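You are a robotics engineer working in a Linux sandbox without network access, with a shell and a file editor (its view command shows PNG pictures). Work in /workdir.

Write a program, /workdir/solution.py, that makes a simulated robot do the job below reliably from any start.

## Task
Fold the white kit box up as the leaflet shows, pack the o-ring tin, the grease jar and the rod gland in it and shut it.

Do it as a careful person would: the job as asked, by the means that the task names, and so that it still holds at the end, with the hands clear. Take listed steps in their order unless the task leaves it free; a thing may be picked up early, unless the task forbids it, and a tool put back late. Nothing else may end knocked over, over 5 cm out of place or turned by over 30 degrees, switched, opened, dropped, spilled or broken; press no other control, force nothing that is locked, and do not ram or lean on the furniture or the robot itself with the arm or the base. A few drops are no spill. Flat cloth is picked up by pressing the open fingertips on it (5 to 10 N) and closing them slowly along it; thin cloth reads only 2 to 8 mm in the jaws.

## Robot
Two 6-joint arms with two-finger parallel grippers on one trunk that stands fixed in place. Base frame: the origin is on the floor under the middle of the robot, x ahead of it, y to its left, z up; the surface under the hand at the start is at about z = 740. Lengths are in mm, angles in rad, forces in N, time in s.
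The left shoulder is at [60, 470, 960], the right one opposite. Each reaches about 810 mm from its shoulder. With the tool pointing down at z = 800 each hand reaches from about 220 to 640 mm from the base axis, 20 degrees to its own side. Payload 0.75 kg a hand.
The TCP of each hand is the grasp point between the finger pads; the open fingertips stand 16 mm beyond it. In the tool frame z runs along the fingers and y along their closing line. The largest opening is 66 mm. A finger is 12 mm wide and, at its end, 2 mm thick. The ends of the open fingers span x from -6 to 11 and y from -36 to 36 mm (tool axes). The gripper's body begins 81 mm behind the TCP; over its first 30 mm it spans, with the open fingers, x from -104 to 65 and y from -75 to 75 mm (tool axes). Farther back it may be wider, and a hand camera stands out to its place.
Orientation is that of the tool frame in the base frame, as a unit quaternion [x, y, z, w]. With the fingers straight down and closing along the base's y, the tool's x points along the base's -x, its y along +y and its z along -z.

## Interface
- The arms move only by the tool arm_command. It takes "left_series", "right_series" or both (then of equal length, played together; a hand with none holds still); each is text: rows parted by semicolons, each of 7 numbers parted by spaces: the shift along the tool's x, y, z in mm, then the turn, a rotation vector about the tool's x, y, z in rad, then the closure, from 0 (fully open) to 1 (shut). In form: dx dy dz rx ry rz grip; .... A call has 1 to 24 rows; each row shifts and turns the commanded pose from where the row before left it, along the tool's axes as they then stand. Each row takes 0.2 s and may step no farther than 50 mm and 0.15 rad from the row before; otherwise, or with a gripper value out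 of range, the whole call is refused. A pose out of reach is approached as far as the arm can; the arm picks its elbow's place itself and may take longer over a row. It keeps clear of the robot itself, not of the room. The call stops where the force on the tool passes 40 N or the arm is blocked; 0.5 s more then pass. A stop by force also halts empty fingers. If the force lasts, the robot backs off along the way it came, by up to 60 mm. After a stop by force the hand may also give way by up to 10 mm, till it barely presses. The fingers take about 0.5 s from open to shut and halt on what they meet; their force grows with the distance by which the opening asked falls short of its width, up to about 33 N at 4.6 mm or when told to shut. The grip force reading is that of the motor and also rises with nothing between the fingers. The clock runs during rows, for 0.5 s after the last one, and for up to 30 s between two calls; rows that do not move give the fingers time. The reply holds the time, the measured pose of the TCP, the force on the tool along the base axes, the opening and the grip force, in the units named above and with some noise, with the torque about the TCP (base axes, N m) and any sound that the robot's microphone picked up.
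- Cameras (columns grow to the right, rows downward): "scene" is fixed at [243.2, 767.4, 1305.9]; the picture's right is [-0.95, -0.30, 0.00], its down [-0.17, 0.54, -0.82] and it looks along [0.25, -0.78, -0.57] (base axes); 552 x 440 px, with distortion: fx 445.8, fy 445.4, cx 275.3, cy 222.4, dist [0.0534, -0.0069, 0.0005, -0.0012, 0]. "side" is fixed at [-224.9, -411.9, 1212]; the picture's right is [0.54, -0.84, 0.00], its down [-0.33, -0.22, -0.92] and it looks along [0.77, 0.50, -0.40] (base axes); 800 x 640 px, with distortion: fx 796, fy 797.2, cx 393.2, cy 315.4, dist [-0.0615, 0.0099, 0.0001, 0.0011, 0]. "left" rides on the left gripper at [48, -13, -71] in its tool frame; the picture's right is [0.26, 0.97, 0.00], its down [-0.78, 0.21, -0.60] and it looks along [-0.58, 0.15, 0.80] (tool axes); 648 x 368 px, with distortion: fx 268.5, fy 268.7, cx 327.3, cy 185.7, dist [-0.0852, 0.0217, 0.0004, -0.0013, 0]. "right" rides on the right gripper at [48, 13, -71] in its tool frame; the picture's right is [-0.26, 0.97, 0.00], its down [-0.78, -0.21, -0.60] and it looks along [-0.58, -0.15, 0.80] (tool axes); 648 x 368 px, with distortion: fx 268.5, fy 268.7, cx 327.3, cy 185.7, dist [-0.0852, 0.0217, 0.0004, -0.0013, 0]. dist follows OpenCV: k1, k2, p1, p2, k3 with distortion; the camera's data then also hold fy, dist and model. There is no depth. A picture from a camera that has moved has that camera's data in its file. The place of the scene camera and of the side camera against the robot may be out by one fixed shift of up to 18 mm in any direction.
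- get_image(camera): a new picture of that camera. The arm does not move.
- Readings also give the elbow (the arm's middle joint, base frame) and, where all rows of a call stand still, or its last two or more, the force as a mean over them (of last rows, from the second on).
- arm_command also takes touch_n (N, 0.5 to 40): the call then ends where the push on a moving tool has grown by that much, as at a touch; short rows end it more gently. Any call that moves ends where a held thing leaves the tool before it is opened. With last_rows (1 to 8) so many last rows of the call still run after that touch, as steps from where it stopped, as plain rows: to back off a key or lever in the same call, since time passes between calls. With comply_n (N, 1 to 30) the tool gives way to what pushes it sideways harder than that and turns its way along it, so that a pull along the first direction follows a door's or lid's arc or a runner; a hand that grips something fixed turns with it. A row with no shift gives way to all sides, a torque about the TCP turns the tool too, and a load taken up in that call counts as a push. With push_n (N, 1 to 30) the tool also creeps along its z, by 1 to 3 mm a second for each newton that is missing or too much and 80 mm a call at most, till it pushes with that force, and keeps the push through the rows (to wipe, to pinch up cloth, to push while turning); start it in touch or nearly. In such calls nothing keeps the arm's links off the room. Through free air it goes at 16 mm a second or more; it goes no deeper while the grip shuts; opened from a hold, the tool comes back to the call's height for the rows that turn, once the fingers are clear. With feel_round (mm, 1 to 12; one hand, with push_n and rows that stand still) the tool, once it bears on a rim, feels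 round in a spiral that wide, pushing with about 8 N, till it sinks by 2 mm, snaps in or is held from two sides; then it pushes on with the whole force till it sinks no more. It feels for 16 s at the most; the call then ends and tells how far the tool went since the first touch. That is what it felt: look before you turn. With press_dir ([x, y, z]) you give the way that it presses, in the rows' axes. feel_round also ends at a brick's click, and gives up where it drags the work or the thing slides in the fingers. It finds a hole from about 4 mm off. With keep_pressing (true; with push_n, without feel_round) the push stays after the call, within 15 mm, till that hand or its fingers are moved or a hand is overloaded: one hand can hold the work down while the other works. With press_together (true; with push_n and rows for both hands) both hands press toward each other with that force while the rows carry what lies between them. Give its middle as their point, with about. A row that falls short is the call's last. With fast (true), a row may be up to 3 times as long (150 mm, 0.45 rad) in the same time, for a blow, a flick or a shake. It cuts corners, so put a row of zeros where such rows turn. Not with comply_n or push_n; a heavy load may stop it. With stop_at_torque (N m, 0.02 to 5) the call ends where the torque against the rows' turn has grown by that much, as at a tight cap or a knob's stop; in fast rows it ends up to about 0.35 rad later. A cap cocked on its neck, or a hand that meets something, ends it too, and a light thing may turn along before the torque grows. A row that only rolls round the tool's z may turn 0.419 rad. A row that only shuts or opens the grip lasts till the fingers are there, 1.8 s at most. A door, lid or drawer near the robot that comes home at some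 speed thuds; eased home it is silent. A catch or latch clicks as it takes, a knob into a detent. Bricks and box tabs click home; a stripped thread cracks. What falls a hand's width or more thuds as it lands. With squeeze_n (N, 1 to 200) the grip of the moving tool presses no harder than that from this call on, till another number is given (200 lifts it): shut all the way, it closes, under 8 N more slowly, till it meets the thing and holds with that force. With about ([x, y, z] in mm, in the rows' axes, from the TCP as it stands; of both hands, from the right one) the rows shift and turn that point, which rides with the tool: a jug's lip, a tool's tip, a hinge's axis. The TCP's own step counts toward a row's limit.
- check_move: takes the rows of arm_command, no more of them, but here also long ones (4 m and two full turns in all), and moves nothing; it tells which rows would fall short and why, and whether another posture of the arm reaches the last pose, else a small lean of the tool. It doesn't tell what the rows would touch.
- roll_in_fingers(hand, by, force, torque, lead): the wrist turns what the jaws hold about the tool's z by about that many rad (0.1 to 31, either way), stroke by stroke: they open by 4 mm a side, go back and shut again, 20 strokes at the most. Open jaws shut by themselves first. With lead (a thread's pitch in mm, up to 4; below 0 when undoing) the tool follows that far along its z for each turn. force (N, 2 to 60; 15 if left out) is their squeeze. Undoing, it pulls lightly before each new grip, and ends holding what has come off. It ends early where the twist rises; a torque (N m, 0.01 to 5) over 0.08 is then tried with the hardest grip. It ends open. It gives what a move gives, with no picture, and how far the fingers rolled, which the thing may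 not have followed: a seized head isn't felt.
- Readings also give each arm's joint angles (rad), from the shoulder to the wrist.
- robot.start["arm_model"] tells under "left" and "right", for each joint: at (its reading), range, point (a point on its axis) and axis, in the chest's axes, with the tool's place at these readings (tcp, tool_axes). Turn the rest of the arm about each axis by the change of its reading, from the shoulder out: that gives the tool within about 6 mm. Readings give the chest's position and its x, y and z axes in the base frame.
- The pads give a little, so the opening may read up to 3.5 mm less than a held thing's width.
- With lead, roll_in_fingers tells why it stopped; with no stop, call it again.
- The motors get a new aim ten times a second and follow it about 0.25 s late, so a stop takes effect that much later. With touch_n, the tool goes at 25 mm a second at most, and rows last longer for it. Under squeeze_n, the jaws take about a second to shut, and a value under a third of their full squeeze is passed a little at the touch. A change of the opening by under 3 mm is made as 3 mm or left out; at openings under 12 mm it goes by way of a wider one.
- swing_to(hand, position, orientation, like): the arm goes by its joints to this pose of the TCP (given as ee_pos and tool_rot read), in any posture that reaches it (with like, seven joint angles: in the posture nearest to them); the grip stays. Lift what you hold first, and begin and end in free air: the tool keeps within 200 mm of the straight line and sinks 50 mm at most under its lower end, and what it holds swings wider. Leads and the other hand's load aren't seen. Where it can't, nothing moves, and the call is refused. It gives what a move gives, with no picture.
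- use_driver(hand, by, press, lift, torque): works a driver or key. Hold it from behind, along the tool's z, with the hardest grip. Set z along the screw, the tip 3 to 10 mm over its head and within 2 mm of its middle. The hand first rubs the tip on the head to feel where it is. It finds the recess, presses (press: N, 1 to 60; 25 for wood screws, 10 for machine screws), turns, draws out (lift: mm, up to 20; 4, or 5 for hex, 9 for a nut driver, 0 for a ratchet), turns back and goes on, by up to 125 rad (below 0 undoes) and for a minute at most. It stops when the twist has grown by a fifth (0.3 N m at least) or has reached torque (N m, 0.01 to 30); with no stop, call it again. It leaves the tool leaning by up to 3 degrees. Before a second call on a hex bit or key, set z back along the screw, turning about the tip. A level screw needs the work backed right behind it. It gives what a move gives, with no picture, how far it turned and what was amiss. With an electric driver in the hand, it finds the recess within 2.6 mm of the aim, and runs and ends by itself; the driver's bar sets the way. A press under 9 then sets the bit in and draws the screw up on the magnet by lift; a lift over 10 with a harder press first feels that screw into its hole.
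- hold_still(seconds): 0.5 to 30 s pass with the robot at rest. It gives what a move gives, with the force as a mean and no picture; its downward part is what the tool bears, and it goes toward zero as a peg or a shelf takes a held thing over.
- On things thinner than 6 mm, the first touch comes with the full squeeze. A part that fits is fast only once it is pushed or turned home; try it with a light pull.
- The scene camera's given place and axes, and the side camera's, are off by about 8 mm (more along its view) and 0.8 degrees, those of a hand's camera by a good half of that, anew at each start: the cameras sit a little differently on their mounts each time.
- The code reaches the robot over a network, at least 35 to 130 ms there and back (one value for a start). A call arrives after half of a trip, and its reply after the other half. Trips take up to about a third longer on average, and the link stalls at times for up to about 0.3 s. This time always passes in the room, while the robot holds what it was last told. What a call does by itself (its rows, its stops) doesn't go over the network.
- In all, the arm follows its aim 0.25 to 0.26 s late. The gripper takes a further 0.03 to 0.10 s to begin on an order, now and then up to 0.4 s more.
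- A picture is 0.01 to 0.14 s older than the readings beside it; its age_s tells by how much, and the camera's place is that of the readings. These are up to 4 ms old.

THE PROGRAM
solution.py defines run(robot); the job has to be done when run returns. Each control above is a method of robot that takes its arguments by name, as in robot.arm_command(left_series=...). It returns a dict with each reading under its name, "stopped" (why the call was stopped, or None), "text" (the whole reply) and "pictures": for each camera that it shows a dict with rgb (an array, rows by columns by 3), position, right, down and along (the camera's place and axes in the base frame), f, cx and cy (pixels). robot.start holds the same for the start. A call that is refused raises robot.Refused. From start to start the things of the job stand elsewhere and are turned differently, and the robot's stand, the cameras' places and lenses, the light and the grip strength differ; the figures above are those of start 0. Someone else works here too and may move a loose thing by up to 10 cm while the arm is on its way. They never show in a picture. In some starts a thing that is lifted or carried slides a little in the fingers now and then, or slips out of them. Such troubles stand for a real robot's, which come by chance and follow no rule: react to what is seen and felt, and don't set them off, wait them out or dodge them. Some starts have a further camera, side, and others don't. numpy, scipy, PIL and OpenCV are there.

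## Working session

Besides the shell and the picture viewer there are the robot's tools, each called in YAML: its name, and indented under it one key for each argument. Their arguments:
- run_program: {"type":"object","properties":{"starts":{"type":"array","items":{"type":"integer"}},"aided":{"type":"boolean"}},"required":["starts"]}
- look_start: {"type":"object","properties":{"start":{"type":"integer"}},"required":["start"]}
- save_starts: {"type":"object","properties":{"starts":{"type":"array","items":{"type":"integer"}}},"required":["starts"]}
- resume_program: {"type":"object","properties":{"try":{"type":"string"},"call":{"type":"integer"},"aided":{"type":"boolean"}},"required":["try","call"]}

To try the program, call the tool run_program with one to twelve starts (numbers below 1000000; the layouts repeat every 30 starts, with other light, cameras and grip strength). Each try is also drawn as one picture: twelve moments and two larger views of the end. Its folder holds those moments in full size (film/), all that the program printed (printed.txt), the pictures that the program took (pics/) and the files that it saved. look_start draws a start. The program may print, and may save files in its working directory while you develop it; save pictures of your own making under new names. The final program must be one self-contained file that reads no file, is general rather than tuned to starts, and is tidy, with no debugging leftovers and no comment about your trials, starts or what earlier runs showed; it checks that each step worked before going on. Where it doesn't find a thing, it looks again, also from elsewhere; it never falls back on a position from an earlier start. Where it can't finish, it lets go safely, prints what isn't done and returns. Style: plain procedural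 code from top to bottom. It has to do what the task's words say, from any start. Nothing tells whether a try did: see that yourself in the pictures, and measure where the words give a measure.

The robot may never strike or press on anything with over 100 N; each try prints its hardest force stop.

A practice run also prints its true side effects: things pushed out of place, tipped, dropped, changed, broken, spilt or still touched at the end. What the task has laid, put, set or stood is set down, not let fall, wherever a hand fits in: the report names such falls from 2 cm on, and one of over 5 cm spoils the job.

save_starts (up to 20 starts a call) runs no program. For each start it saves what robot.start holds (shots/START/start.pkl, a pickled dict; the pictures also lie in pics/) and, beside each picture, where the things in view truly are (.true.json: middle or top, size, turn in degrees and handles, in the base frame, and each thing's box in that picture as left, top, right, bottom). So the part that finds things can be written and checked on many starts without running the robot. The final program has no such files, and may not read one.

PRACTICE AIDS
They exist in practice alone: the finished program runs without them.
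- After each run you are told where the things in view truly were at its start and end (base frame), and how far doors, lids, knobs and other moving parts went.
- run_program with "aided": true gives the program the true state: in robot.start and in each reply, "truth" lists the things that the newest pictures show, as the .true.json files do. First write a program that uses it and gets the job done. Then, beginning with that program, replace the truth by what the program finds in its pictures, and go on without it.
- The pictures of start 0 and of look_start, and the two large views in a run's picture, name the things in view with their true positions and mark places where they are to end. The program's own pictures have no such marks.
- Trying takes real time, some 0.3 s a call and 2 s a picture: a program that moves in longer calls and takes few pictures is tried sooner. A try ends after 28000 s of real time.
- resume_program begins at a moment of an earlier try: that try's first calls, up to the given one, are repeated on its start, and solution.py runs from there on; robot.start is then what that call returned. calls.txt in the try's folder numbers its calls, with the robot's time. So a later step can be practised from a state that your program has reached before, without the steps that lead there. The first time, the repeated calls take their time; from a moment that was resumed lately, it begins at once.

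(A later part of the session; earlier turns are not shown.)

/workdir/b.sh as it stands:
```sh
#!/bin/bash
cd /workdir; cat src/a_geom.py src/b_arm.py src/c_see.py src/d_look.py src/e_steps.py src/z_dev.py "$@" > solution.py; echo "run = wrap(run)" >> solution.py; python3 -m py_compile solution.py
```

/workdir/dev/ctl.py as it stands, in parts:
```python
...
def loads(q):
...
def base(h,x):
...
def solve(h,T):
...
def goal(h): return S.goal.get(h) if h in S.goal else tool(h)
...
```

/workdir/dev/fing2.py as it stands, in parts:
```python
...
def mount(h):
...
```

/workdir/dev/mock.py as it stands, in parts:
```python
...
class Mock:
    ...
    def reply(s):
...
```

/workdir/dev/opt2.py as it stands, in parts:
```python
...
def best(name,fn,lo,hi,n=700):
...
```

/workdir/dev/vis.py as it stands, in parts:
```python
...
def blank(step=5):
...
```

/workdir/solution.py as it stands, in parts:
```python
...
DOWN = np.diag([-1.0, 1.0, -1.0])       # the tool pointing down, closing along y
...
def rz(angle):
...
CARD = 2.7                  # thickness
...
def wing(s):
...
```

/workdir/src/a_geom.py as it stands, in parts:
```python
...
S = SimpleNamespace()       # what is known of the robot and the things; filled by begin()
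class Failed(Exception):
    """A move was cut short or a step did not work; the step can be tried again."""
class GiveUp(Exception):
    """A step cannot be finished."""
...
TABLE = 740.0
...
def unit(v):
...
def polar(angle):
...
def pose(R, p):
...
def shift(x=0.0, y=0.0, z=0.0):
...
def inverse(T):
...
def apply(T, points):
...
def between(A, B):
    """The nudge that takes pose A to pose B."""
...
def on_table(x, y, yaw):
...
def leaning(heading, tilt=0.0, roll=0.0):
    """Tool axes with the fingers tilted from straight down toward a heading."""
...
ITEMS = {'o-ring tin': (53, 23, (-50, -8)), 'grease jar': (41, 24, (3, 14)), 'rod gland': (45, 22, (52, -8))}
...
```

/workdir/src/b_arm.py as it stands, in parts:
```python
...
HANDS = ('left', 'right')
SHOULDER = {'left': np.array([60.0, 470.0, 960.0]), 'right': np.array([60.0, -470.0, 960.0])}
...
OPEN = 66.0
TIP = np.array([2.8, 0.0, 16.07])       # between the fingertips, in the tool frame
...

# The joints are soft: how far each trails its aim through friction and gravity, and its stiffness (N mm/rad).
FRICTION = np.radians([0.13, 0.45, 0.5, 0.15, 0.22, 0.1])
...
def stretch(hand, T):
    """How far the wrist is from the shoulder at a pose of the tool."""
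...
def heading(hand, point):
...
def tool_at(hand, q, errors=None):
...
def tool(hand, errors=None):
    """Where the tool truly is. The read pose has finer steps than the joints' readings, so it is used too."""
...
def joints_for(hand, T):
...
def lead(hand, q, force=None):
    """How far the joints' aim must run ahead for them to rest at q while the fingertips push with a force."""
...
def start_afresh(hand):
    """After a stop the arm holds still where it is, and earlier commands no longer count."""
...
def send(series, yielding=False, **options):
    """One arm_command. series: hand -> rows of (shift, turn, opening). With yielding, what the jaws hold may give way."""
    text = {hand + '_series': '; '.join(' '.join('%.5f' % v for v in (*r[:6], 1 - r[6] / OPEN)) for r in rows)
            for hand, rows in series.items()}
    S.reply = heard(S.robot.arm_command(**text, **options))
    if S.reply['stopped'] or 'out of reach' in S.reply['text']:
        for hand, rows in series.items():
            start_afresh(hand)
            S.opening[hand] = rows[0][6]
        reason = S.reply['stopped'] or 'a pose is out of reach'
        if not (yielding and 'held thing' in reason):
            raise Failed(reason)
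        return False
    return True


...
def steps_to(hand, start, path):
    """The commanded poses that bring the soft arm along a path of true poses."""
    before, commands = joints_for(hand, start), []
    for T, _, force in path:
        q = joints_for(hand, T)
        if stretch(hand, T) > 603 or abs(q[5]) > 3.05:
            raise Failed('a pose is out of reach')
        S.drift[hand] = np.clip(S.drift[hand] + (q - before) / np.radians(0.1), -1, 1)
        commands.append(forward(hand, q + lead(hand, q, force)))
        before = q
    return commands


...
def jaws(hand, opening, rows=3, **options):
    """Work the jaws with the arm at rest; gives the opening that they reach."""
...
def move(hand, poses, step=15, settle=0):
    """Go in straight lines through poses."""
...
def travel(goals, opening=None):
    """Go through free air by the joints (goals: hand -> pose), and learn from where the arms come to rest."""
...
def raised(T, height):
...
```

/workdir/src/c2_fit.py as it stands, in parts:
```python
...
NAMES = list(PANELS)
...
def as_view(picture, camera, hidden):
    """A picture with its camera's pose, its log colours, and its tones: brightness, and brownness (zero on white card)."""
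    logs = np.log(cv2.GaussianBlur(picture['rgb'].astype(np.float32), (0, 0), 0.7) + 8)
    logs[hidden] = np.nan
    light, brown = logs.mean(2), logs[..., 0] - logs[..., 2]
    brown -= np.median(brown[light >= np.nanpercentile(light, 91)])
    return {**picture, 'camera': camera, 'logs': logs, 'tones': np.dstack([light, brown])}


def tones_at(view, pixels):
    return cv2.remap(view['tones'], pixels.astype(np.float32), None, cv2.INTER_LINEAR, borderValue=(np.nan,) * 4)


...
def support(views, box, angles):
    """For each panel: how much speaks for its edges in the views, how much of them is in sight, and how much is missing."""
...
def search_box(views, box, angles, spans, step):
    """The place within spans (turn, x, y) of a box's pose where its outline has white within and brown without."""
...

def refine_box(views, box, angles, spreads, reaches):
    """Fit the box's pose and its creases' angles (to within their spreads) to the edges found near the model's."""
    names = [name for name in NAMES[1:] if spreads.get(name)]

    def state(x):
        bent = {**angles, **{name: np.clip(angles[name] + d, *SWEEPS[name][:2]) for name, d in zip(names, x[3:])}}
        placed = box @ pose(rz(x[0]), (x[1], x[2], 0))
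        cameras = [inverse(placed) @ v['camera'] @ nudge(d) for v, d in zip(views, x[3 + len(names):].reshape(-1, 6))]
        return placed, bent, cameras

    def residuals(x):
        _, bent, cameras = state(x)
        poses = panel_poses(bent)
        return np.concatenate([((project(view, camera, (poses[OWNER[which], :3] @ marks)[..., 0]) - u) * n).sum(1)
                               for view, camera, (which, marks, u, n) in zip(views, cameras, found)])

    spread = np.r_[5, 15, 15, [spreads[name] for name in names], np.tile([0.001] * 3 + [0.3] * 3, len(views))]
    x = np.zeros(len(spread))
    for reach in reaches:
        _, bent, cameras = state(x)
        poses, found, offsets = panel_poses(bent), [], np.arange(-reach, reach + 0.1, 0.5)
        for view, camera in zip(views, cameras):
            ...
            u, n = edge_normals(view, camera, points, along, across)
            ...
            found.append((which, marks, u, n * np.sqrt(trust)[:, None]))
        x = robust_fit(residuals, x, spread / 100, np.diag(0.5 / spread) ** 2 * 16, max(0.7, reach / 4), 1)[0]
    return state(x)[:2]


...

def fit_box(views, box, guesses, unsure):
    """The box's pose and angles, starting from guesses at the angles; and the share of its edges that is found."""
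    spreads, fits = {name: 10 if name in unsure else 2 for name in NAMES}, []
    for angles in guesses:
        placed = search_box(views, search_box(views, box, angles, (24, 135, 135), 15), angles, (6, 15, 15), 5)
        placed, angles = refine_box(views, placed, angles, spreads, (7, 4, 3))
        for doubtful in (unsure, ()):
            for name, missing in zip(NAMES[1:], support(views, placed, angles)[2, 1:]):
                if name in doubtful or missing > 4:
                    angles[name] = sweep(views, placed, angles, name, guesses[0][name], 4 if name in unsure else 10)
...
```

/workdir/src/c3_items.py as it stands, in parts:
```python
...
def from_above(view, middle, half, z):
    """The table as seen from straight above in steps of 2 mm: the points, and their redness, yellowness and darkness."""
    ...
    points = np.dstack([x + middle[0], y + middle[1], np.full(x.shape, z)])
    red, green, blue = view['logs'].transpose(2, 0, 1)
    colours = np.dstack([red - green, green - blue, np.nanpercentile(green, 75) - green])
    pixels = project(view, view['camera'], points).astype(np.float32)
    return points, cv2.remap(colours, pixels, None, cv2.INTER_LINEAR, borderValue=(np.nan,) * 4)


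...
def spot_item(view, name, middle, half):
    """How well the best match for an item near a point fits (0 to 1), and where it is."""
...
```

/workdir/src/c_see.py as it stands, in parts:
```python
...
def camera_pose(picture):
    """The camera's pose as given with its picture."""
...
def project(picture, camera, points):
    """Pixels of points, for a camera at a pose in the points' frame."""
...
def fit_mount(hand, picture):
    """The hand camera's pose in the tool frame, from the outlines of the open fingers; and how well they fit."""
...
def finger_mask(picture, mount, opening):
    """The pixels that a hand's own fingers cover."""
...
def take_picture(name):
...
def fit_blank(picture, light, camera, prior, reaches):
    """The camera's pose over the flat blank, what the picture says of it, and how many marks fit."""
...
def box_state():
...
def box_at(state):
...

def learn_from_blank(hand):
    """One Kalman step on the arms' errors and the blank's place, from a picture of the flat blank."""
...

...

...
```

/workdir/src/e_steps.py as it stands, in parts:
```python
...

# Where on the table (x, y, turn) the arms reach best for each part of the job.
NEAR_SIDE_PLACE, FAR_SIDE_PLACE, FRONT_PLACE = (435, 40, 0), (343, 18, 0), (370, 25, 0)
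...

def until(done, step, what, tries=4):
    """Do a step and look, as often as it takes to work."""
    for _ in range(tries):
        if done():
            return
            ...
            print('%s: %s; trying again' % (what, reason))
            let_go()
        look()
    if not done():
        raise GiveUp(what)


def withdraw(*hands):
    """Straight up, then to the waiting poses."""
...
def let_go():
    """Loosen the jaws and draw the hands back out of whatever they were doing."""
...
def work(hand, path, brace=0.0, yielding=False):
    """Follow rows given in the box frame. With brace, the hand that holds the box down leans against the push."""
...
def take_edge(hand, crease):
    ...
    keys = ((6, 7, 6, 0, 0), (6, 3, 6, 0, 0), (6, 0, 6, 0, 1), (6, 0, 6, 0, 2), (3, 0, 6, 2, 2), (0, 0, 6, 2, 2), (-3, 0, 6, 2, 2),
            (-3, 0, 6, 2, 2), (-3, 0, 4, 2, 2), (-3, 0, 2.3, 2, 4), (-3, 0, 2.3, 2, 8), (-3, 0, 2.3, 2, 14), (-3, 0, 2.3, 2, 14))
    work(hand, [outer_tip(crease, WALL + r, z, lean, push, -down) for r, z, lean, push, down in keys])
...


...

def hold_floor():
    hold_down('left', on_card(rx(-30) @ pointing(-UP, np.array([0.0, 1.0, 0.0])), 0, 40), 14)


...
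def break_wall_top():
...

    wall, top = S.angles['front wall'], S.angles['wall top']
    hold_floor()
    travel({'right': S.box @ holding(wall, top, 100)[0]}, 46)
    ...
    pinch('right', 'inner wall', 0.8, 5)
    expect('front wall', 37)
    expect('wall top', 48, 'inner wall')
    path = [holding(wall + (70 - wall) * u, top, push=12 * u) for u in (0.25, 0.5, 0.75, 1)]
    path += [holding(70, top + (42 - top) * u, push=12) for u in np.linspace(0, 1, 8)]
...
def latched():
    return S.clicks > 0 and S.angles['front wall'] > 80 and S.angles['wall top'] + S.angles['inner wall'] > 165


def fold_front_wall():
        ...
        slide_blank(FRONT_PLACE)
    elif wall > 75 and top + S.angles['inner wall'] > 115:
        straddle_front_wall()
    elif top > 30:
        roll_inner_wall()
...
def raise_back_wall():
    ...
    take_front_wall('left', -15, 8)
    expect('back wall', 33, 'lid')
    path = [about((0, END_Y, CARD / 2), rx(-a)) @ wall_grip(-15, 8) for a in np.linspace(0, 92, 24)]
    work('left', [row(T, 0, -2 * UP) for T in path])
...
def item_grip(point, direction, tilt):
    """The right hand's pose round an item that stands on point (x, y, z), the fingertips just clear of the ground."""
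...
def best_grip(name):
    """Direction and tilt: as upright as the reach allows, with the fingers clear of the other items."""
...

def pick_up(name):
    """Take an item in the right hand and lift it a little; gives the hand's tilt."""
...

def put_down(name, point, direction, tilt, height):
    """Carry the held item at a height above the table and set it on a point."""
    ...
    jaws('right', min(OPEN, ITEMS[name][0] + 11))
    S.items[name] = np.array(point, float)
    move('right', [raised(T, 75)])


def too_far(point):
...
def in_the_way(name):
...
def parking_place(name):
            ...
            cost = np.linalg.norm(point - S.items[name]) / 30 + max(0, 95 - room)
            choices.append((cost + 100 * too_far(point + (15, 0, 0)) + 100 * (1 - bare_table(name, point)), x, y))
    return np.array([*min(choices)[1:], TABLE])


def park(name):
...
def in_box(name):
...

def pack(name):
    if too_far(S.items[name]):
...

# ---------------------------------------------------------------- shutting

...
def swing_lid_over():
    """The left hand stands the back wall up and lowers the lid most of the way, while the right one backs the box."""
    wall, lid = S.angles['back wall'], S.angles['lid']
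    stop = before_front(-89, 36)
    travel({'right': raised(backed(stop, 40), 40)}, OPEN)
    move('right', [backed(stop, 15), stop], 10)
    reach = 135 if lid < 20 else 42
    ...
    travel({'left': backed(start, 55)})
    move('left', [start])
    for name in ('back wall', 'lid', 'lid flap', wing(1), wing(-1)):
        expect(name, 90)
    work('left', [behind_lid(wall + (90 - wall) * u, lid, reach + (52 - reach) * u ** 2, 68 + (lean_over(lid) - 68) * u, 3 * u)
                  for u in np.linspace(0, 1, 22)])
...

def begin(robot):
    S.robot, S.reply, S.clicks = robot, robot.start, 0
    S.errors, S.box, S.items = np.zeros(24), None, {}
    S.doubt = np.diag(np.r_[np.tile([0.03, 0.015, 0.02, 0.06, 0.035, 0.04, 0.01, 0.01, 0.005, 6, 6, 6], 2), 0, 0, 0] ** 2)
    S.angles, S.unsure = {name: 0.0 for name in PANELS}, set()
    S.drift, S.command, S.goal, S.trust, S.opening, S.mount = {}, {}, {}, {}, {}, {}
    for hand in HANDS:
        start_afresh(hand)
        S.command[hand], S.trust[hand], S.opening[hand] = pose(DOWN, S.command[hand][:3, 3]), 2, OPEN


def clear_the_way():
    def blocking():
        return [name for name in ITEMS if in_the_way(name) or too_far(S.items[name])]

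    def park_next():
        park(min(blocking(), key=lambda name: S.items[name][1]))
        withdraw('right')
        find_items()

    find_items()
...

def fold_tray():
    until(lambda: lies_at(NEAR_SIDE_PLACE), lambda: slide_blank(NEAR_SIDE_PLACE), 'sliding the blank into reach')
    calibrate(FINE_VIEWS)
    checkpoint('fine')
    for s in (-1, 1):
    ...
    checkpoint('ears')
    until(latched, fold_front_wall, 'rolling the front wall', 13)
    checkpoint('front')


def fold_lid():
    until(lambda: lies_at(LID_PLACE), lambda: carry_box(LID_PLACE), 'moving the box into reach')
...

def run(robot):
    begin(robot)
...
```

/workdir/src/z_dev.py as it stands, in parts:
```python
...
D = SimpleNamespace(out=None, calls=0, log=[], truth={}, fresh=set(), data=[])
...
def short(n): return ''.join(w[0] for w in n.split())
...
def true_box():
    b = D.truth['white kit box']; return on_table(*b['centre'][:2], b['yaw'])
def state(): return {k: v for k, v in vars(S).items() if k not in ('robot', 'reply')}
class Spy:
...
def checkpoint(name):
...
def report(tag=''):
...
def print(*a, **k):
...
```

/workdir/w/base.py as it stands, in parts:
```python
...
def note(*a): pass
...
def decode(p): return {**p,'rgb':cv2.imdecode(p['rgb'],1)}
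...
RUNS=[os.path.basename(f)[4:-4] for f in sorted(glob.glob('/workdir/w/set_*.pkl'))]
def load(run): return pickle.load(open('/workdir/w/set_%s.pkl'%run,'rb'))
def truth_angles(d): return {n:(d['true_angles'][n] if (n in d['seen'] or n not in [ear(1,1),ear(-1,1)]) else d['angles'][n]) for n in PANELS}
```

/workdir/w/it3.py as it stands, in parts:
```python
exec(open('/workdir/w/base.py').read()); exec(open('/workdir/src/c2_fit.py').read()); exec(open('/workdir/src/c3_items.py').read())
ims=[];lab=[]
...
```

View /workdir/v/m.png

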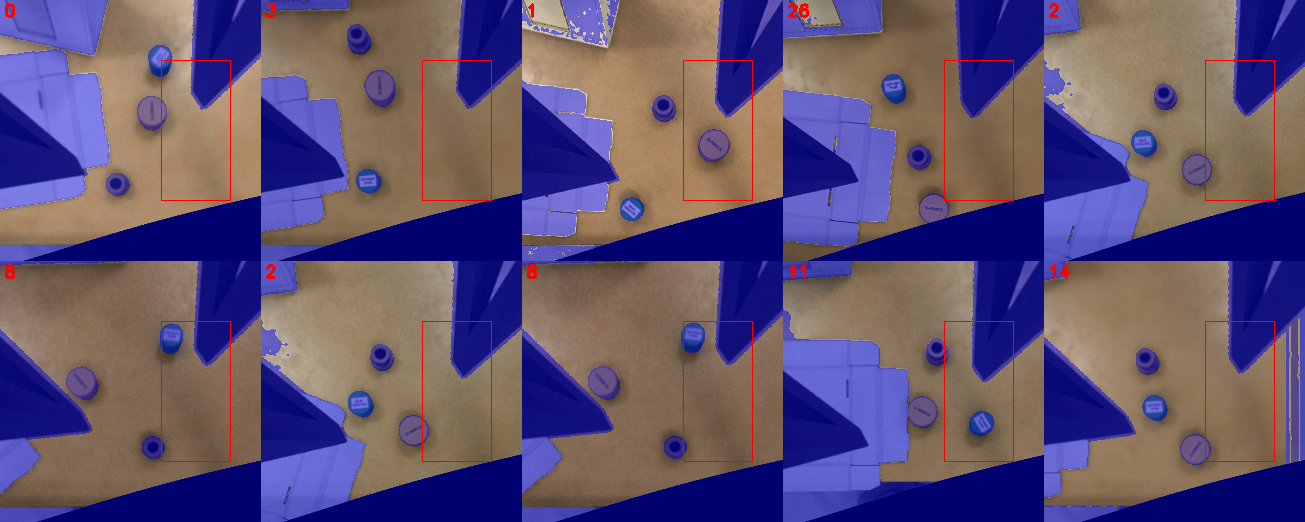

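```bash
cd /workdir && cp -r src src_v1 && python3 - <<'E'
s=open('src/c_see.py').read()
a=s.index("def learn_from_blank(")
learn=s[a:]; s=s[:a].rstrip()+'\n'
open('src/c_see.py','w').write(s)
s=open('src/c2_fit.py').read()
s=s.replace('''def fit_box(views, box, guesses, unsure):
    """The box's pose and angles, starting from guesses at the angles; and the share of its edges that is found."""
    spreads, fits = {name: 10 if name in unsure else 2 for name in NAMES}, []
''','''def fit_box(views, box, guesses, unsure, locked=()):
    """The box's pose and angles, starting from guesses at the angles; and the share of its edges that is found."""
    spreads, fits = {name: 10 if name in unsure else 2 for name in NAMES[1:] if name not in locked}, []
''').replace("if name in doubtful or missing > 4:","if name in spreads and (name in doubtful or missing > 4):").replace("zip(NAMES[1:], support(views, placed, angles)[2, 1:])","zip(NAMES, support(views, placed, angles)[2])")
s=s.replace("    names = [name for name in NAMES[1:] if spreads.get(name)]\n","    names = list(spreads)\n").replace("[spreads[name] for name in names]","list(spreads.values())").replace("np.diag(0.5 / spread) ** 2 * 16","np.diag(2 / spread) ** 2")
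open('src/c2_fit.py','w').write(s)
E
cat > src/d_look.py <<'E'


# ---------------------------------------------------------------- looking

# Where the hands wait, with the box in view between their open fingers; and other poses to look from.
READY = {'left': pose(leaning(-80, 3, -15), (330, 320, 1050)), 'right': pose(leaning(58, 9, 25), (282, -210, 1005))}
ELSEWHERE = [{'left': pose(leaning(-70, 5, 0), (420, 290, 1040)), 'right': pose(leaning(62, 5, 0), (390, -190, 1040))},
             {'left': pose(leaning(-45, 0, -20), (290, 230, 1060)), 'right': pose(leaning(45, 0, 10), (290, -130, 1060))}]

# Views of the blank for calibration: a place over it (box frame), then the tool's swing, tilt and roll.
COARSE_VIEWS = [((-60, 0, 220), 0, 0, 0), ((-40, -40, 120), 0, 10, 45), ((0, 0, 130), 0, 30, -45)]
FINE_VIEWS = [((-40, -40, 120), 0, 10, 45), ((0, 0, 110), 0, 40, 110), ((-20, 0, 150), 0, 10, 0),
              ((0, 30, 110), 0, 35, -110), ((-110, 0, 110), 40, 30, 0), ((-90, 100, 130), -20, -10, -30)]

# The right hand's views of the items: beside the box, over the box, and further round.
ITEM_VIEWS = [pose(leaning(20, -8, 10), (360, -240, 1030)), pose(leaning(60, -6, 0), (340, -70, 1000)),
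              pose(leaning(10, -8, 0), (350, -380, 1030)), pose(leaning(30, -8, 0), (440, -230, 1030)),
              pose(leaning(50, -20, 0), (270, -220, 1030))]


def hand_view(hand):
    picture = take_picture(hand)
    fingers = finger_mask(picture, S.mount[hand], S.reply[hand + '_opening'])
    return as_view(picture, tool(hand) @ S.mount[hand], fingers)


def fixed_views():
    pictures = [take_picture(name) for name in S.robot.start['pictures'] if name not in HANDS]
    return [as_view(picture, camera_pose(picture), False) for picture in pictures]


def learn_from_blank(hand):
    """One Kalman step on the arms' errors and the blank's place, from a picture of the flat blank."""
    def camera(x):
        return inverse(box_at(x[24:])) @ tool(hand, x[:24]) @ S.mount[hand]

    view, x = hand_view(hand), np.r_[S.errors, box_state()]
    blue = np.exp(view['logs'][..., 2]) - 8
    light, expected = blue / np.nanpercentile(blue, 89), camera(x)
    J = np.array([between(expected, camera(x + d)) / 1e-4 for d in np.eye(len(x)) * 1e-4]).T
    spread = J @ S.doubt @ J.T + np.diag([0.002] * 3 + [0.5] * 3) ** 2
    prior, wide = np.linalg.inv(spread), spread[0, 0] + spread[1, 1] > 0.025 ** 2
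    starts = [expected, inverse(locate_box([view], S.box, S.angles)) @ view['camera']]
    fits = [fit_blank(view, light, start, prior, (20, 12, 8, 4, 3)[not wide:]) for start in starts[:1 + wide]]
    seen, information, count = max(fits, key=lambda fit: fit[2])
    surprise = between(expected, seen)
    if not wide:
        surprise = np.linalg.solve(information + prior * 1e-3, (information + prior) @ surprise)
    spread = spread + 2 * np.linalg.inv(information + prior * 1e-3)
    misfit = surprise @ np.linalg.solve(spread, surprise)
    note('calib', hand, count, surprise * (57.3, 57.3, 57.3, 1, 1, 1), 'chi %.1f' % misfit)
    if count < 40 or misfit > 60:
        return False
    aim = joints_for(hand, S.goal[hand])
    gain = S.doubt @ J.T @ np.linalg.inv(spread)
    x = x + gain @ surprise
    S.errors, S.box, S.doubt = x[:24], box_at(x[24:]), S.doubt - gain @ J @ S.doubt
    S.goal[hand] = tool_at(hand, aim)
    return True


def calibrate(views, box_doubt):
    """Show the flat blank to each hand from several sides; whether most of the pictures fitted."""
    S.doubt[24:], S.doubt[:, 24:] = 0, 0
    S.doubt[24:, 24:] = np.diag(box_doubt) ** 2
    for hand, s in (('left', 1), ('right', -1)):
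        fitted = 0
        for (x, y, z), swing, tilt, roll in views:
            point = apply(S.box, (x, y * s if y > 50 else y, z))
            point[0] = np.clip(point[0], 300, 480)
            R = leaning(heading(hand, point) + s * swing, tilt, s * roll)
            while stretch(hand, pose(R, point)) > 560:
                point += 5 * unit((SHOULDER[hand] - point) * (1, 1, 0))
            travel({hand: pose(R, point)}, OPEN)
            fitted += learn_from_blank(hand)
        withdraw(hand)
        if fitted + learn_from_blank(hand) < 0.7 * len(views):
            return False
    return True


def survey():
    """Find the hand cameras' mounts and the flat blank, and calibrate the arms on it."""
    mounts = {hand: [fit_mount(hand, S.robot.start['pictures'][hand])] for hand in HANDS}
    for poses in (READY, *ELSEWHERE):
        travel(poses, OPEN)
        for hand in HANDS:
            mounts[hand].append(fit_mount(hand, take_picture(hand)))
            S.mount[hand] = max(mounts[hand], key=lambda fit: fit[1])[0]
            note('mount', hand, [m[1] for m in mounts[hand]])
        views = [hand_view(hand) for hand in HANDS] + fixed_views()
        S.box = search_box(views, on_table(390, 120, 0), S.angles, (80, 200, 200), 25)
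        S.box = search_box(views, S.box, S.angles, (12, 30, 30), 10)
        report('search')
        S.doubt = np.diag(np.r_[ARM_DOUBT, ARM_DOUBT, 0, 0, 0] ** 2)
        if calibrate(COARSE_VIEWS, (0.15, 60, 60)):
            return
        S.errors = np.zeros(24)
        for hand in HANDS:
            S.goal[hand] = tool(hand)
    raise GiveUp('finding the flat box')


def expect(name, angle):
    """Note the angle at which a crease should come to rest, for the next look to check."""
    S.angles[name] = angle
    S.unsure.add(name)


def look():
    """Find the box and the angles of its creases; where the first pictures do not settle it, look from elsewhere too."""
    sprung = {name: max(S.seen[name], 0.62 * (S.angles[name] - 10)) for name in S.unsure}
    guesses, views = [S.angles, S.seen, {**S.angles, **sprung}] if S.unsure else [S.angles], []
    for poses in (None, *ELSEWHERE):
        if poses:
            travel(poses, OPEN)
        views += [hand_view(hand) for hand in HANDS]
        box, angles, found = fit_box(views, S.box, guesses, S.unsure, S.locked)
        judge(box, angles, found)
        if found > 0.8:
            break
    if poses:
        travel(READY, OPEN)
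    if found < 0.6:
        raise GiveUp('finding the box')
    S.box, S.angles, S.seen, S.unsure = box, angles, dict(angles), set()


def glance(hand):
    """On the way down, make sure that the box still lies where it was seen."""
    views = [hand_view(hand)]
    fits = [refine_box(views, box, S.seen, {}, (7, 4, 3))[0] for box in (S.box, locate_box(views, S.box, S.seen))]
    stayed, moved = (support(views, box, S.seen)[0].sum() for box in fits)
    if np.linalg.norm(between(S.box, fits[int(moved > stayed + 20)])[3:]) > 12 and max(stayed, moved) > 15:
        raise Failed('the box has been moved')


def find_items():
    """Look with the right hand, from one place after another, till all the items are found."""
    best, S.table_views = {name: (0, None) for name in ITEMS}, []
    for T in ITEM_VIEWS:
        travel({'right': T}, OPEN)
        S.table_views.append(hand_view('right'))
        for name in ITEMS:
            best[name] = max(best[name], spot_item(S.table_views[-1], name, (450, -150), 280), key=lambda fit: fit[0])
        if min(fit for fit, _ in best.values()) > 0.7:
            break
    travel({'right': READY['right']})
    judge_items(best)
    for name, (fit, point) in best.items():
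        if fit < 0.5:
            raise GiveUp('finding the ' + name)
        S.items[name] = point


def bare_table(point):
    """How much of the table round a point has been seen to be bare."""
    colours = np.array([from_above(view, point, 44, TABLE)[1] for view in S.table_views])
    redness, yellowness, darkness = np.moveaxis(colours, -1, 0)
    return ((redness > 0.03) & (redness + yellowness > 0.17) & (yellowness < 0.42) & (darkness < 1)).any(0).mean()
E
python3 - <<'E'
s=open('/workdir/src/c2_fit.py').read()
s=s.replace('''def refine_box(''','''def locate_box(views, box, angles):
    return search_box(views, search_box(views, box, angles, (24, 135, 135), 15), angles, (6, 15, 15), 5)


def refine_box(''')
s=s.replace('''        placed = search_box(views, search_box(views, box, angles, (24, 135, 135), 15), angles, (6, 15, 15), 5)
        placed, angles = refine_box(views, placed, angles, spreads, (7, 4, 3))
''','''        placed, angles = refine_box(views, locate_box(views, box, angles), angles, spreads, (7, 4, 3))
''')
open('/workdir/src/c2_fit.py','w').write(s)
s=open('/workdir/src/c3_items.py').read()
s=s.replace('''    red, green, blue = view['logs'].transpose(2, 0, 1)
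    colours = np.dstack([red - green, green - blue, np.nanpercentile(green, 75) - green])
    pixels = project(view, view['camera'], points).astype(np.float32)
    return points, cv2.remap(colours, pixels, None, cv2.INTER_LINEAR, borderValue=(np.nan,) * 4)
''','''    red, green, blue = look_up(view['logs'], project(view, view['camera'], points)).transpose(2, 0, 1)
    return points, np.dstack([red - green, green - blue, view['level'] - green])
''')
open('/workdir/src/c3_items.py','w').write(s)
s=open('/workdir/src/c2_fit.py').read()
s=s.replace('''def tones_at(view, pixels):
    return cv2.remap(view['tones'], pixels''','''def look_up(image, pixels):
    return cv2.remap(image, pixels''').replace("tones_at(view, ","look_up(view['tones'], ").replace("'logs': logs, 'tones'","'logs': logs, 'level': np.nanpercentile(light, 75), 'tones'")
open('/workdir/src/c2_fit.py','w').write(s)
E
cat > w/gl.py <<'E'
exec(open('/workdir/w/base.py').read()); exec(open('/workdir/src/c2_fit.py').read())
rng=np.random.default_rng(0); A=[];Bd=[]
for run in RUNS[::2]:
    seen=None
    for d in load(run):
        if d['kind']=='look': seen=truth_angles(d)
        if d['kind']!='glance': continue
        v=d['views'][0]; p=decode(v['pic']); views=[as_view(p,v['camera'],finger_mask(p,v['mount'],v['opening']))]
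        for B,out in ((d['box'],A),(shift(*polar(rng.uniform(0,360))*rng.uniform(30,100))@d['box'],Bd)):
            fits=[refine_box(views,box,seen,{},(7,4,3))[0] for box in (B,locate_box(views,B,seen))]
            a,b=(support(views,box,seen)[0].sum() for box in fits); dist=np.linalg.norm(between(B,fits[int(b>a+20)])[3:])
            out.append((a,b,dist,dist>12 and max(a,b)>15,np.linalg.norm(between(d['true_box'],fits[0])[3:])))
            if out is A and (out[-1][3] or dist>8): print(run,d['call'],d['tag'][-5:-2],np.round(out[-1]))
A,Bd=np.array(A),np.array(Bd); print(len(A),'alarms',A[:,3].sum(),'stay',np.percentile(A[:,0],[0,5,50]),'gain',np.percentile(A[:,1]-A[:,0],[90,99,100]),'err',np.percentile(A[:,4],[50,90,99]),'detected',Bd[:,3].mean())
E
time python3 w/gl.py; grep -h "mount" runs/0[678]*/log.txt | awk '{print $4}' | sort -n | cut -c1-4 | head -8 | tr '\n' ' '
```

```text
418 alarms 0.0 stay [ 7.6 14.9 28.1] gain [0.  0.5 0.7] err [1.2 2.7 4.5] detected 0.9114832535885168
0.96 0.96 0.96 0.96 0.98 0.98 0.98 0.98 
real	1m18.854s
user	1m12.459s
sys	0m9.851s
```

```bash
cd /workdir && python3 - <<'E'
s=open('src/e_steps.py').read()
def rep(a,b,n=1):
    global s
    assert s.count(a)>=1,a
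    assert n==0 or s.count(a)==n,(a,s.count(a))
    s=s.replace(a,b)
a=s.index("# Where the hands wait"); b=s.index("# Where on the table")
s=s[:a]+s[b:]
rep('''def until(done, step, what, tries=4):
    """Do a step and look, as often as it takes to work."""
    for _ in range(tries):
''','''def until(done, step, what, tries=4, checks=(look,)):
    """Do a step and check it, as often as it takes to work."""
    S.vigour = 1.0
    for _ in range(tries):
''')
rep('''            let_go()
        look()
''','''            let_go()
        for check in checks:
            check()
''')
rep("(-3, 0, 2.3, 2, 4), (-3, 0, 2.3, 2, 8), (-3, 0, 2.3, 2, 14), (-3, 0, 2.3, 2, 14))","*((-3, 0, 2.3, 2, down) for down in (4, 7, 10, 12, 13.5, 13.5)))")
rep("    wall, top = S.angles['front wall'], S.angles['wall top']\n    hold_floor()","    wall, top = S.angles['front wall'], rolled()\n    hold_floor()")
rep("    expect('wall top', 48, 'inner wall')\n","    expect('wall top', 48)\n    expect('inner wall', 1)\n")
rep("expect('front wall', 37)","expect('front wall', 41)")
rep("    expect('back wall', 33, 'lid')\n","    expect('back wall', 33)\n    expect('lid', -1)\n")
rep('''def hold_floor():''','''def rolled():
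    """How far the inner wall is turned against the front wall."""
    return S.angles['wall top'] + S.angles['inner wall']


def hold_floor():''')
rep('''    return S.clicks > 0 and S.angles['front wall'] > 80 and S.angles['wall top'] + S.angles['inner wall'] > 165
''','''    """The tabs have clicked, and the front wall, which would spring back by itself, stays up."""
    return S.clicks > 0 and S.angles['front wall'] > 78
''')
rep('''    wall, top = S.angles['front wall'], S.angles['wall top']
    if not lies_at''','''    wall = S.angles['front wall']
    if not lies_at''')
rep("elif wall > 75 and top + S.angles['inner wall'] > 115:","elif wall > 75 and rolled() > 115:")
rep("elif top > 30:","elif rolled() > 30:")
# items
a=s.index("def pick_up("); b=s.index("def put_down(")
s=s[:a]+'''def look_down_on(name, T):
    """From above a pose that would grip an item, see just where it stands; gives how far off that is."""
    travel({'right': raised(T, 90) @ shift(x=20)}, OPEN)
    fit, point = spot_item(hand_view('right'), name, S.items[name], 110)
    judge_items({name: (fit, point)})
    if fit < 0.55:
        raise Failed('the %s is not where it should be' % name)
    off, S.items[name] = np.linalg.norm(point - S.items[name]), point
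    return off


def pick_up(name):
    """Take an item in the right hand; gives the hand's tilt."""
    for _ in range(4):
        direction, tilt = best_grip(name)
        if look_down_on(name, item_grip(S.items[name], direction, tilt)) < 15:
            break
    T = item_grip(S.items[name], direction, tilt)
    move('right', [raised(T, 50), T], 12)
    if abs(jaws('right', 0, 5) - ITEMS[name][0] + 1.5) > 5:
        raise Failed('the jaws missed the %s' % name)
    return tilt


'''+s[b:]
rep('''    S.items[name] = np.array(point, float)
    move('right', [raised(T, 75)])
''','''    S.items[name] = np.array([*point[:2], TABLE])
    move('right', [raised(T, 75)])
    look_down_on(name, T)
    withdraw('right')
''')
rep('''            choices.append((cost + 100 * too_far(point + (15, 0, 0)) + 100 * (1 - bare_table(name, point)), x, y))
    return np.array([*min(choices)[1:], TABLE])
''','''            choices.append((cost + 100 * too_far(point + (15, 0, 0)) + 100 * max(0, 0.8 - bare_table(point)), x, y))
    return np.array([*min(choices)[1:], TABLE])
''')
a=s.index("def pack(name)"); b=s.index("# ---------------------------------------------------------------- shutting")
s=s[:a]+'''def packing_place(name):
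    """The item's own place on the box's floor, or the nearest one that the other items leave free."""
    diameter, _, own = ITEMS[name]
    others = [(apply(inverse(S.box), S.items[n])[:2], (ITEMS[n][0] + diameter) / 2) for n in ITEMS if n != name and in_box(n)]

    def cost(place):
        crowded = sum(max(0, apart + 4 - np.linalg.norm(np.subtract(place, p) * (1, 0.75))) for p, apart in others)
        return 20 * crowded + np.linalg.norm(np.subtract(place, own))

    return apply(S.box, (*min([own] + [(x, y) for x in range(-52, 53, 4) for y in range(-28, 29, 4)], key=cost), CARD))


def pack(name):
    if too_far(S.items[name]):
        park(name)
    else:
        tilt = pick_up(name)
        put_down(name, packing_place(name), np.degrees(box_state()[0]), tilt, 75)


'''+s[b:]
rep('''    wall, lid = S.angles['back wall'], S.angles['lid']
    stop =''','''    wall, lid = S.angles['back wall'], S.angles['lid']
    for name in ('back wall', 'lid', 'lid flap', wing(1), wing(-1)):
        expect(name, 90)
    stop =''')
rep('''    move('left', [start])
    for name in ('back wall', 'lid', 'lid flap', wing(1), wing(-1)):
        expect(name, 90)
''','''    move('left', [start])
''')
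a=s.index("def begin(robot)"); b=s.index("def fold_tray")
s=s[:a]+'''def begin(robot):
    S.robot, S.reply, S.clicks, S.vigour = robot, robot.start, 0, 1.0
    S.errors, S.box, S.items = np.zeros(24), None, {}
    S.angles, S.seen, S.unsure, S.locked = dict.fromkeys(NAMES, 0.0), dict.fromkeys(NAMES, 0.0), set(), set()
    S.drift, S.command, S.goal, S.trust, S.opening, S.mount = {}, {}, {}, {}, {}, {}
    for hand in HANDS:
        start_afresh(hand)
        S.command[hand], S.trust[hand], S.opening[hand] = pose(DOWN, S.command[hand][:3, 3]), 2, OPEN


def clear_the_way():
    def blocking():
        return sorted((S.items[name][1], name) for name in ITEMS if in_the_way(name) or too_far(S.items[name]))

    find_items()
    until(lambda: not blocking(), lambda: park(blocking()[0][1]), 'making room for the blank', 8, (find_items,))
    look()


'''+s[b:]
rep("    calibrate(FINE_VIEWS)\n","    calibrate(FINE_VIEWS, (0.02, 4, 4))\n")
rep('''    until(latched, fold_front_wall, 'rolling the front wall', 13)
''','''    until(latched, fold_front_wall, 'rolling the front wall', 13)
    S.locked = {name for name in NAMES if name != 'back wall' and 'lid' not in name}
    for angles in (S.angles, S.seen):
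        angles.update(dict.fromkeys(S.locked, 89.7))
''')
a=s.index("    for name in ITEMS:\n        def pack_and_check"); b=s.index("def run(robot)")
s=s[:a]+'''    find_items()
    for name in (*ITEMS, *ITEMS):
        until(lambda: in_box(name), lambda: pack(name), 'packing the ' + name, 5, (look, find_items))
    checkpoint('packed')
    until(lambda: S.angles['back wall'] + S.angles['lid'] > 175, shut_lid, 'shutting the lid')


'''+s[b:]
open('src/e_steps.py','w').write(s)
s=open('src/b_arm.py').read()
rep('''# The joints are soft:''','''# How far an arm may be off at the start: the offsets of its joints, then the turn and the shift of its stand.
ARM_DOUBT = np.array([0.03, 0.015, 0.02, 0.06, 0.035, 0.04, 0.01, 0.01, 0.005, 6, 6, 6])

# The joints are soft:''')
rep("lead(hand, q, force)))","lead(hand, q, S.vigour * force)))")
rep('''        if not (yielding and''','''        if 'force' in reason:
            S.vigour = max(0.7, 0.88 * S.vigour)
        if not (yielding and''')
open('src/b_arm.py','w').write(s)
s=open('src/z_dev.py').read()
rep("if k not in ('robot', 'reply')","if k not in ('robot', 'reply', 'table_views')")
s+='''
def judge(box, angles, found):
    est = ' '.join('%s=%.0f' % (short(n), angles[n]) + ('(%.0f)' % D.truth[n]['now'] if n in D.fresh and abs(D.truth[n]['now'] - angles[n]) > 3 else '') for n in NAMES[1:]
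                   if n in S.unsure or abs(angles[n] - S.seen[n]) > 4 or (n in D.fresh and abs(D.truth[n]['now'] - angles[n]) > 6))
    off = 'off %.1f %.0f %.0f' % tuple(between(true_box(), box)[2:5] * (57.3, 1, 1)) if 'white kit box' in D.fresh else ''
    note('* look', '%.0f %.0f %.1f' % (box[0, 3], box[1, 3], np.degrees(np.arctan2(box[1, 0], box[0, 0]))), 'q%.2f' % found, off, est); D.fresh = set()
def judge_items(best):
    note('* items', *['%s%.2f(%.0f,%.0f)' % (n[0], f, *p[:2]) + ('e%.0f,%.0f' % tuple(p[:2] - D.truth[n]['centre'][:2]) if n in D.truth else '') for n, (f, p) in best.items() if p is not None])
_fingers, _tabs, _peek = fingers, tabs, peek
def fingers(s, hand): note('* lever', hand, S.reply[hand + '_opening'], S.reply[hand + '_grip_force'])
def tabs(tag): note('* tabs', tag, S.reply['right_opening'], S.reply['right_grip_force'], S.clicks, apply(inverse(S.box) @ tool('right'), TIP))
def peek(cam='scene'): pass
'''
open('src/z_dev.py','w').write(s)
s=open('b.sh').read().replace("src/c_see.py src/d_look.py","src/c_see.py src/c2_fit.py src/c3_items.py src/d_look.py")
open('b.sh','w').write(s)
E
./b.sh && python3 -m pyflakes solution.py 2>/dev/null | head; cat > w/cal.py <<'E'
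import sys; sys.path.insert(0,'/workdir')
src=open('/workdir/solution.py').read(); exec(src)
import glob
def note(*a): out.append('%d/%s'%(a[2],a[-1][4:]))
rng=np.random.default_rng(int(sys.argv[1]))
for f in sorted(glob.glob('/workdir/runs/087*/log.pkl')+glob.glob('/workdir/runs/076*/log.pkl')):
    L=[e for e in pickle.load(open(f,'rb')) if e['tag'][-2]=='learn_from_blank'][:9]; out=[]
    vars(S).update(pickle.loads(L[0]['S'])); B0=S.box; S.box=shift(*polar(rng.uniform(0,360))*40)@B0@pose(rz(rng.uniform(-5,5)),0); S.doubt[24:,24:]=np.diag([.15,60,60])**2
    for e in L[:8]:
        S.reply=e['reply']; take_picture=lambda h: {**e['pic'],'rgb':cv2.imdecode(e['pic']['rgb'],1)}
        learn_from_blank(e['cam'])
    ref=pickle.loads(L[8]['S']); S.reply=L[7]['reply']
    print(f.split('/')[-2],between(B0,S.box)[2:5]*(57.3,1,1),*[between(inverse(B0)@tool(h,ref['errors']),inverse(S.box)@tool(h))[3:] for h in HANDS],*out)
E
python3 w/cal.py 0
```

```text
076_start13 [ -1.1   3.9 -10.3] [ 0.2 -1.   0. ] [ 0.1 -0.3  0.1] 273/3.6 153/3.5 124/2.9 435/8.1 441/3.1 184/5.8 283/4.3 461/4.7Traceback (most recent call last):
  File "/workdir/w/cal.py", line 13, in <module>
    print(f.split('/')[-2],between(B0,S.box)[2:5]*(57.3,1,1),*[between(inverse(B0)@tool(h,ref['errors']),inverse(S.box)@tool(h))[3:] for h in HANDS],*out)
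    ~~~~~^^^^^^^^^^^^^^^^^^^^^^^^^^^^^^^^^^^^^^^^^^^^^^^^^^^^^^^^^^^^^^^^^^^^^^^^^^^^^^^^^^^^^^^^^^^^^^^^^^^^^^^^^^^^^^^^^^^^^^^^^^^^^^^^^^^^^^^^^^^^^^^^^
  File "<string>", line 1855, in print
  File "/workdir/w/cal.py", line 4, in note
    def note(*a): out.append('%d/%s'%(a[2],a[-1][4:]))
                             ~~~~~~~^~~~~~~~~~~~~~~~~
TypeError: %d format: a real number is required, not numpy.ndarray
```

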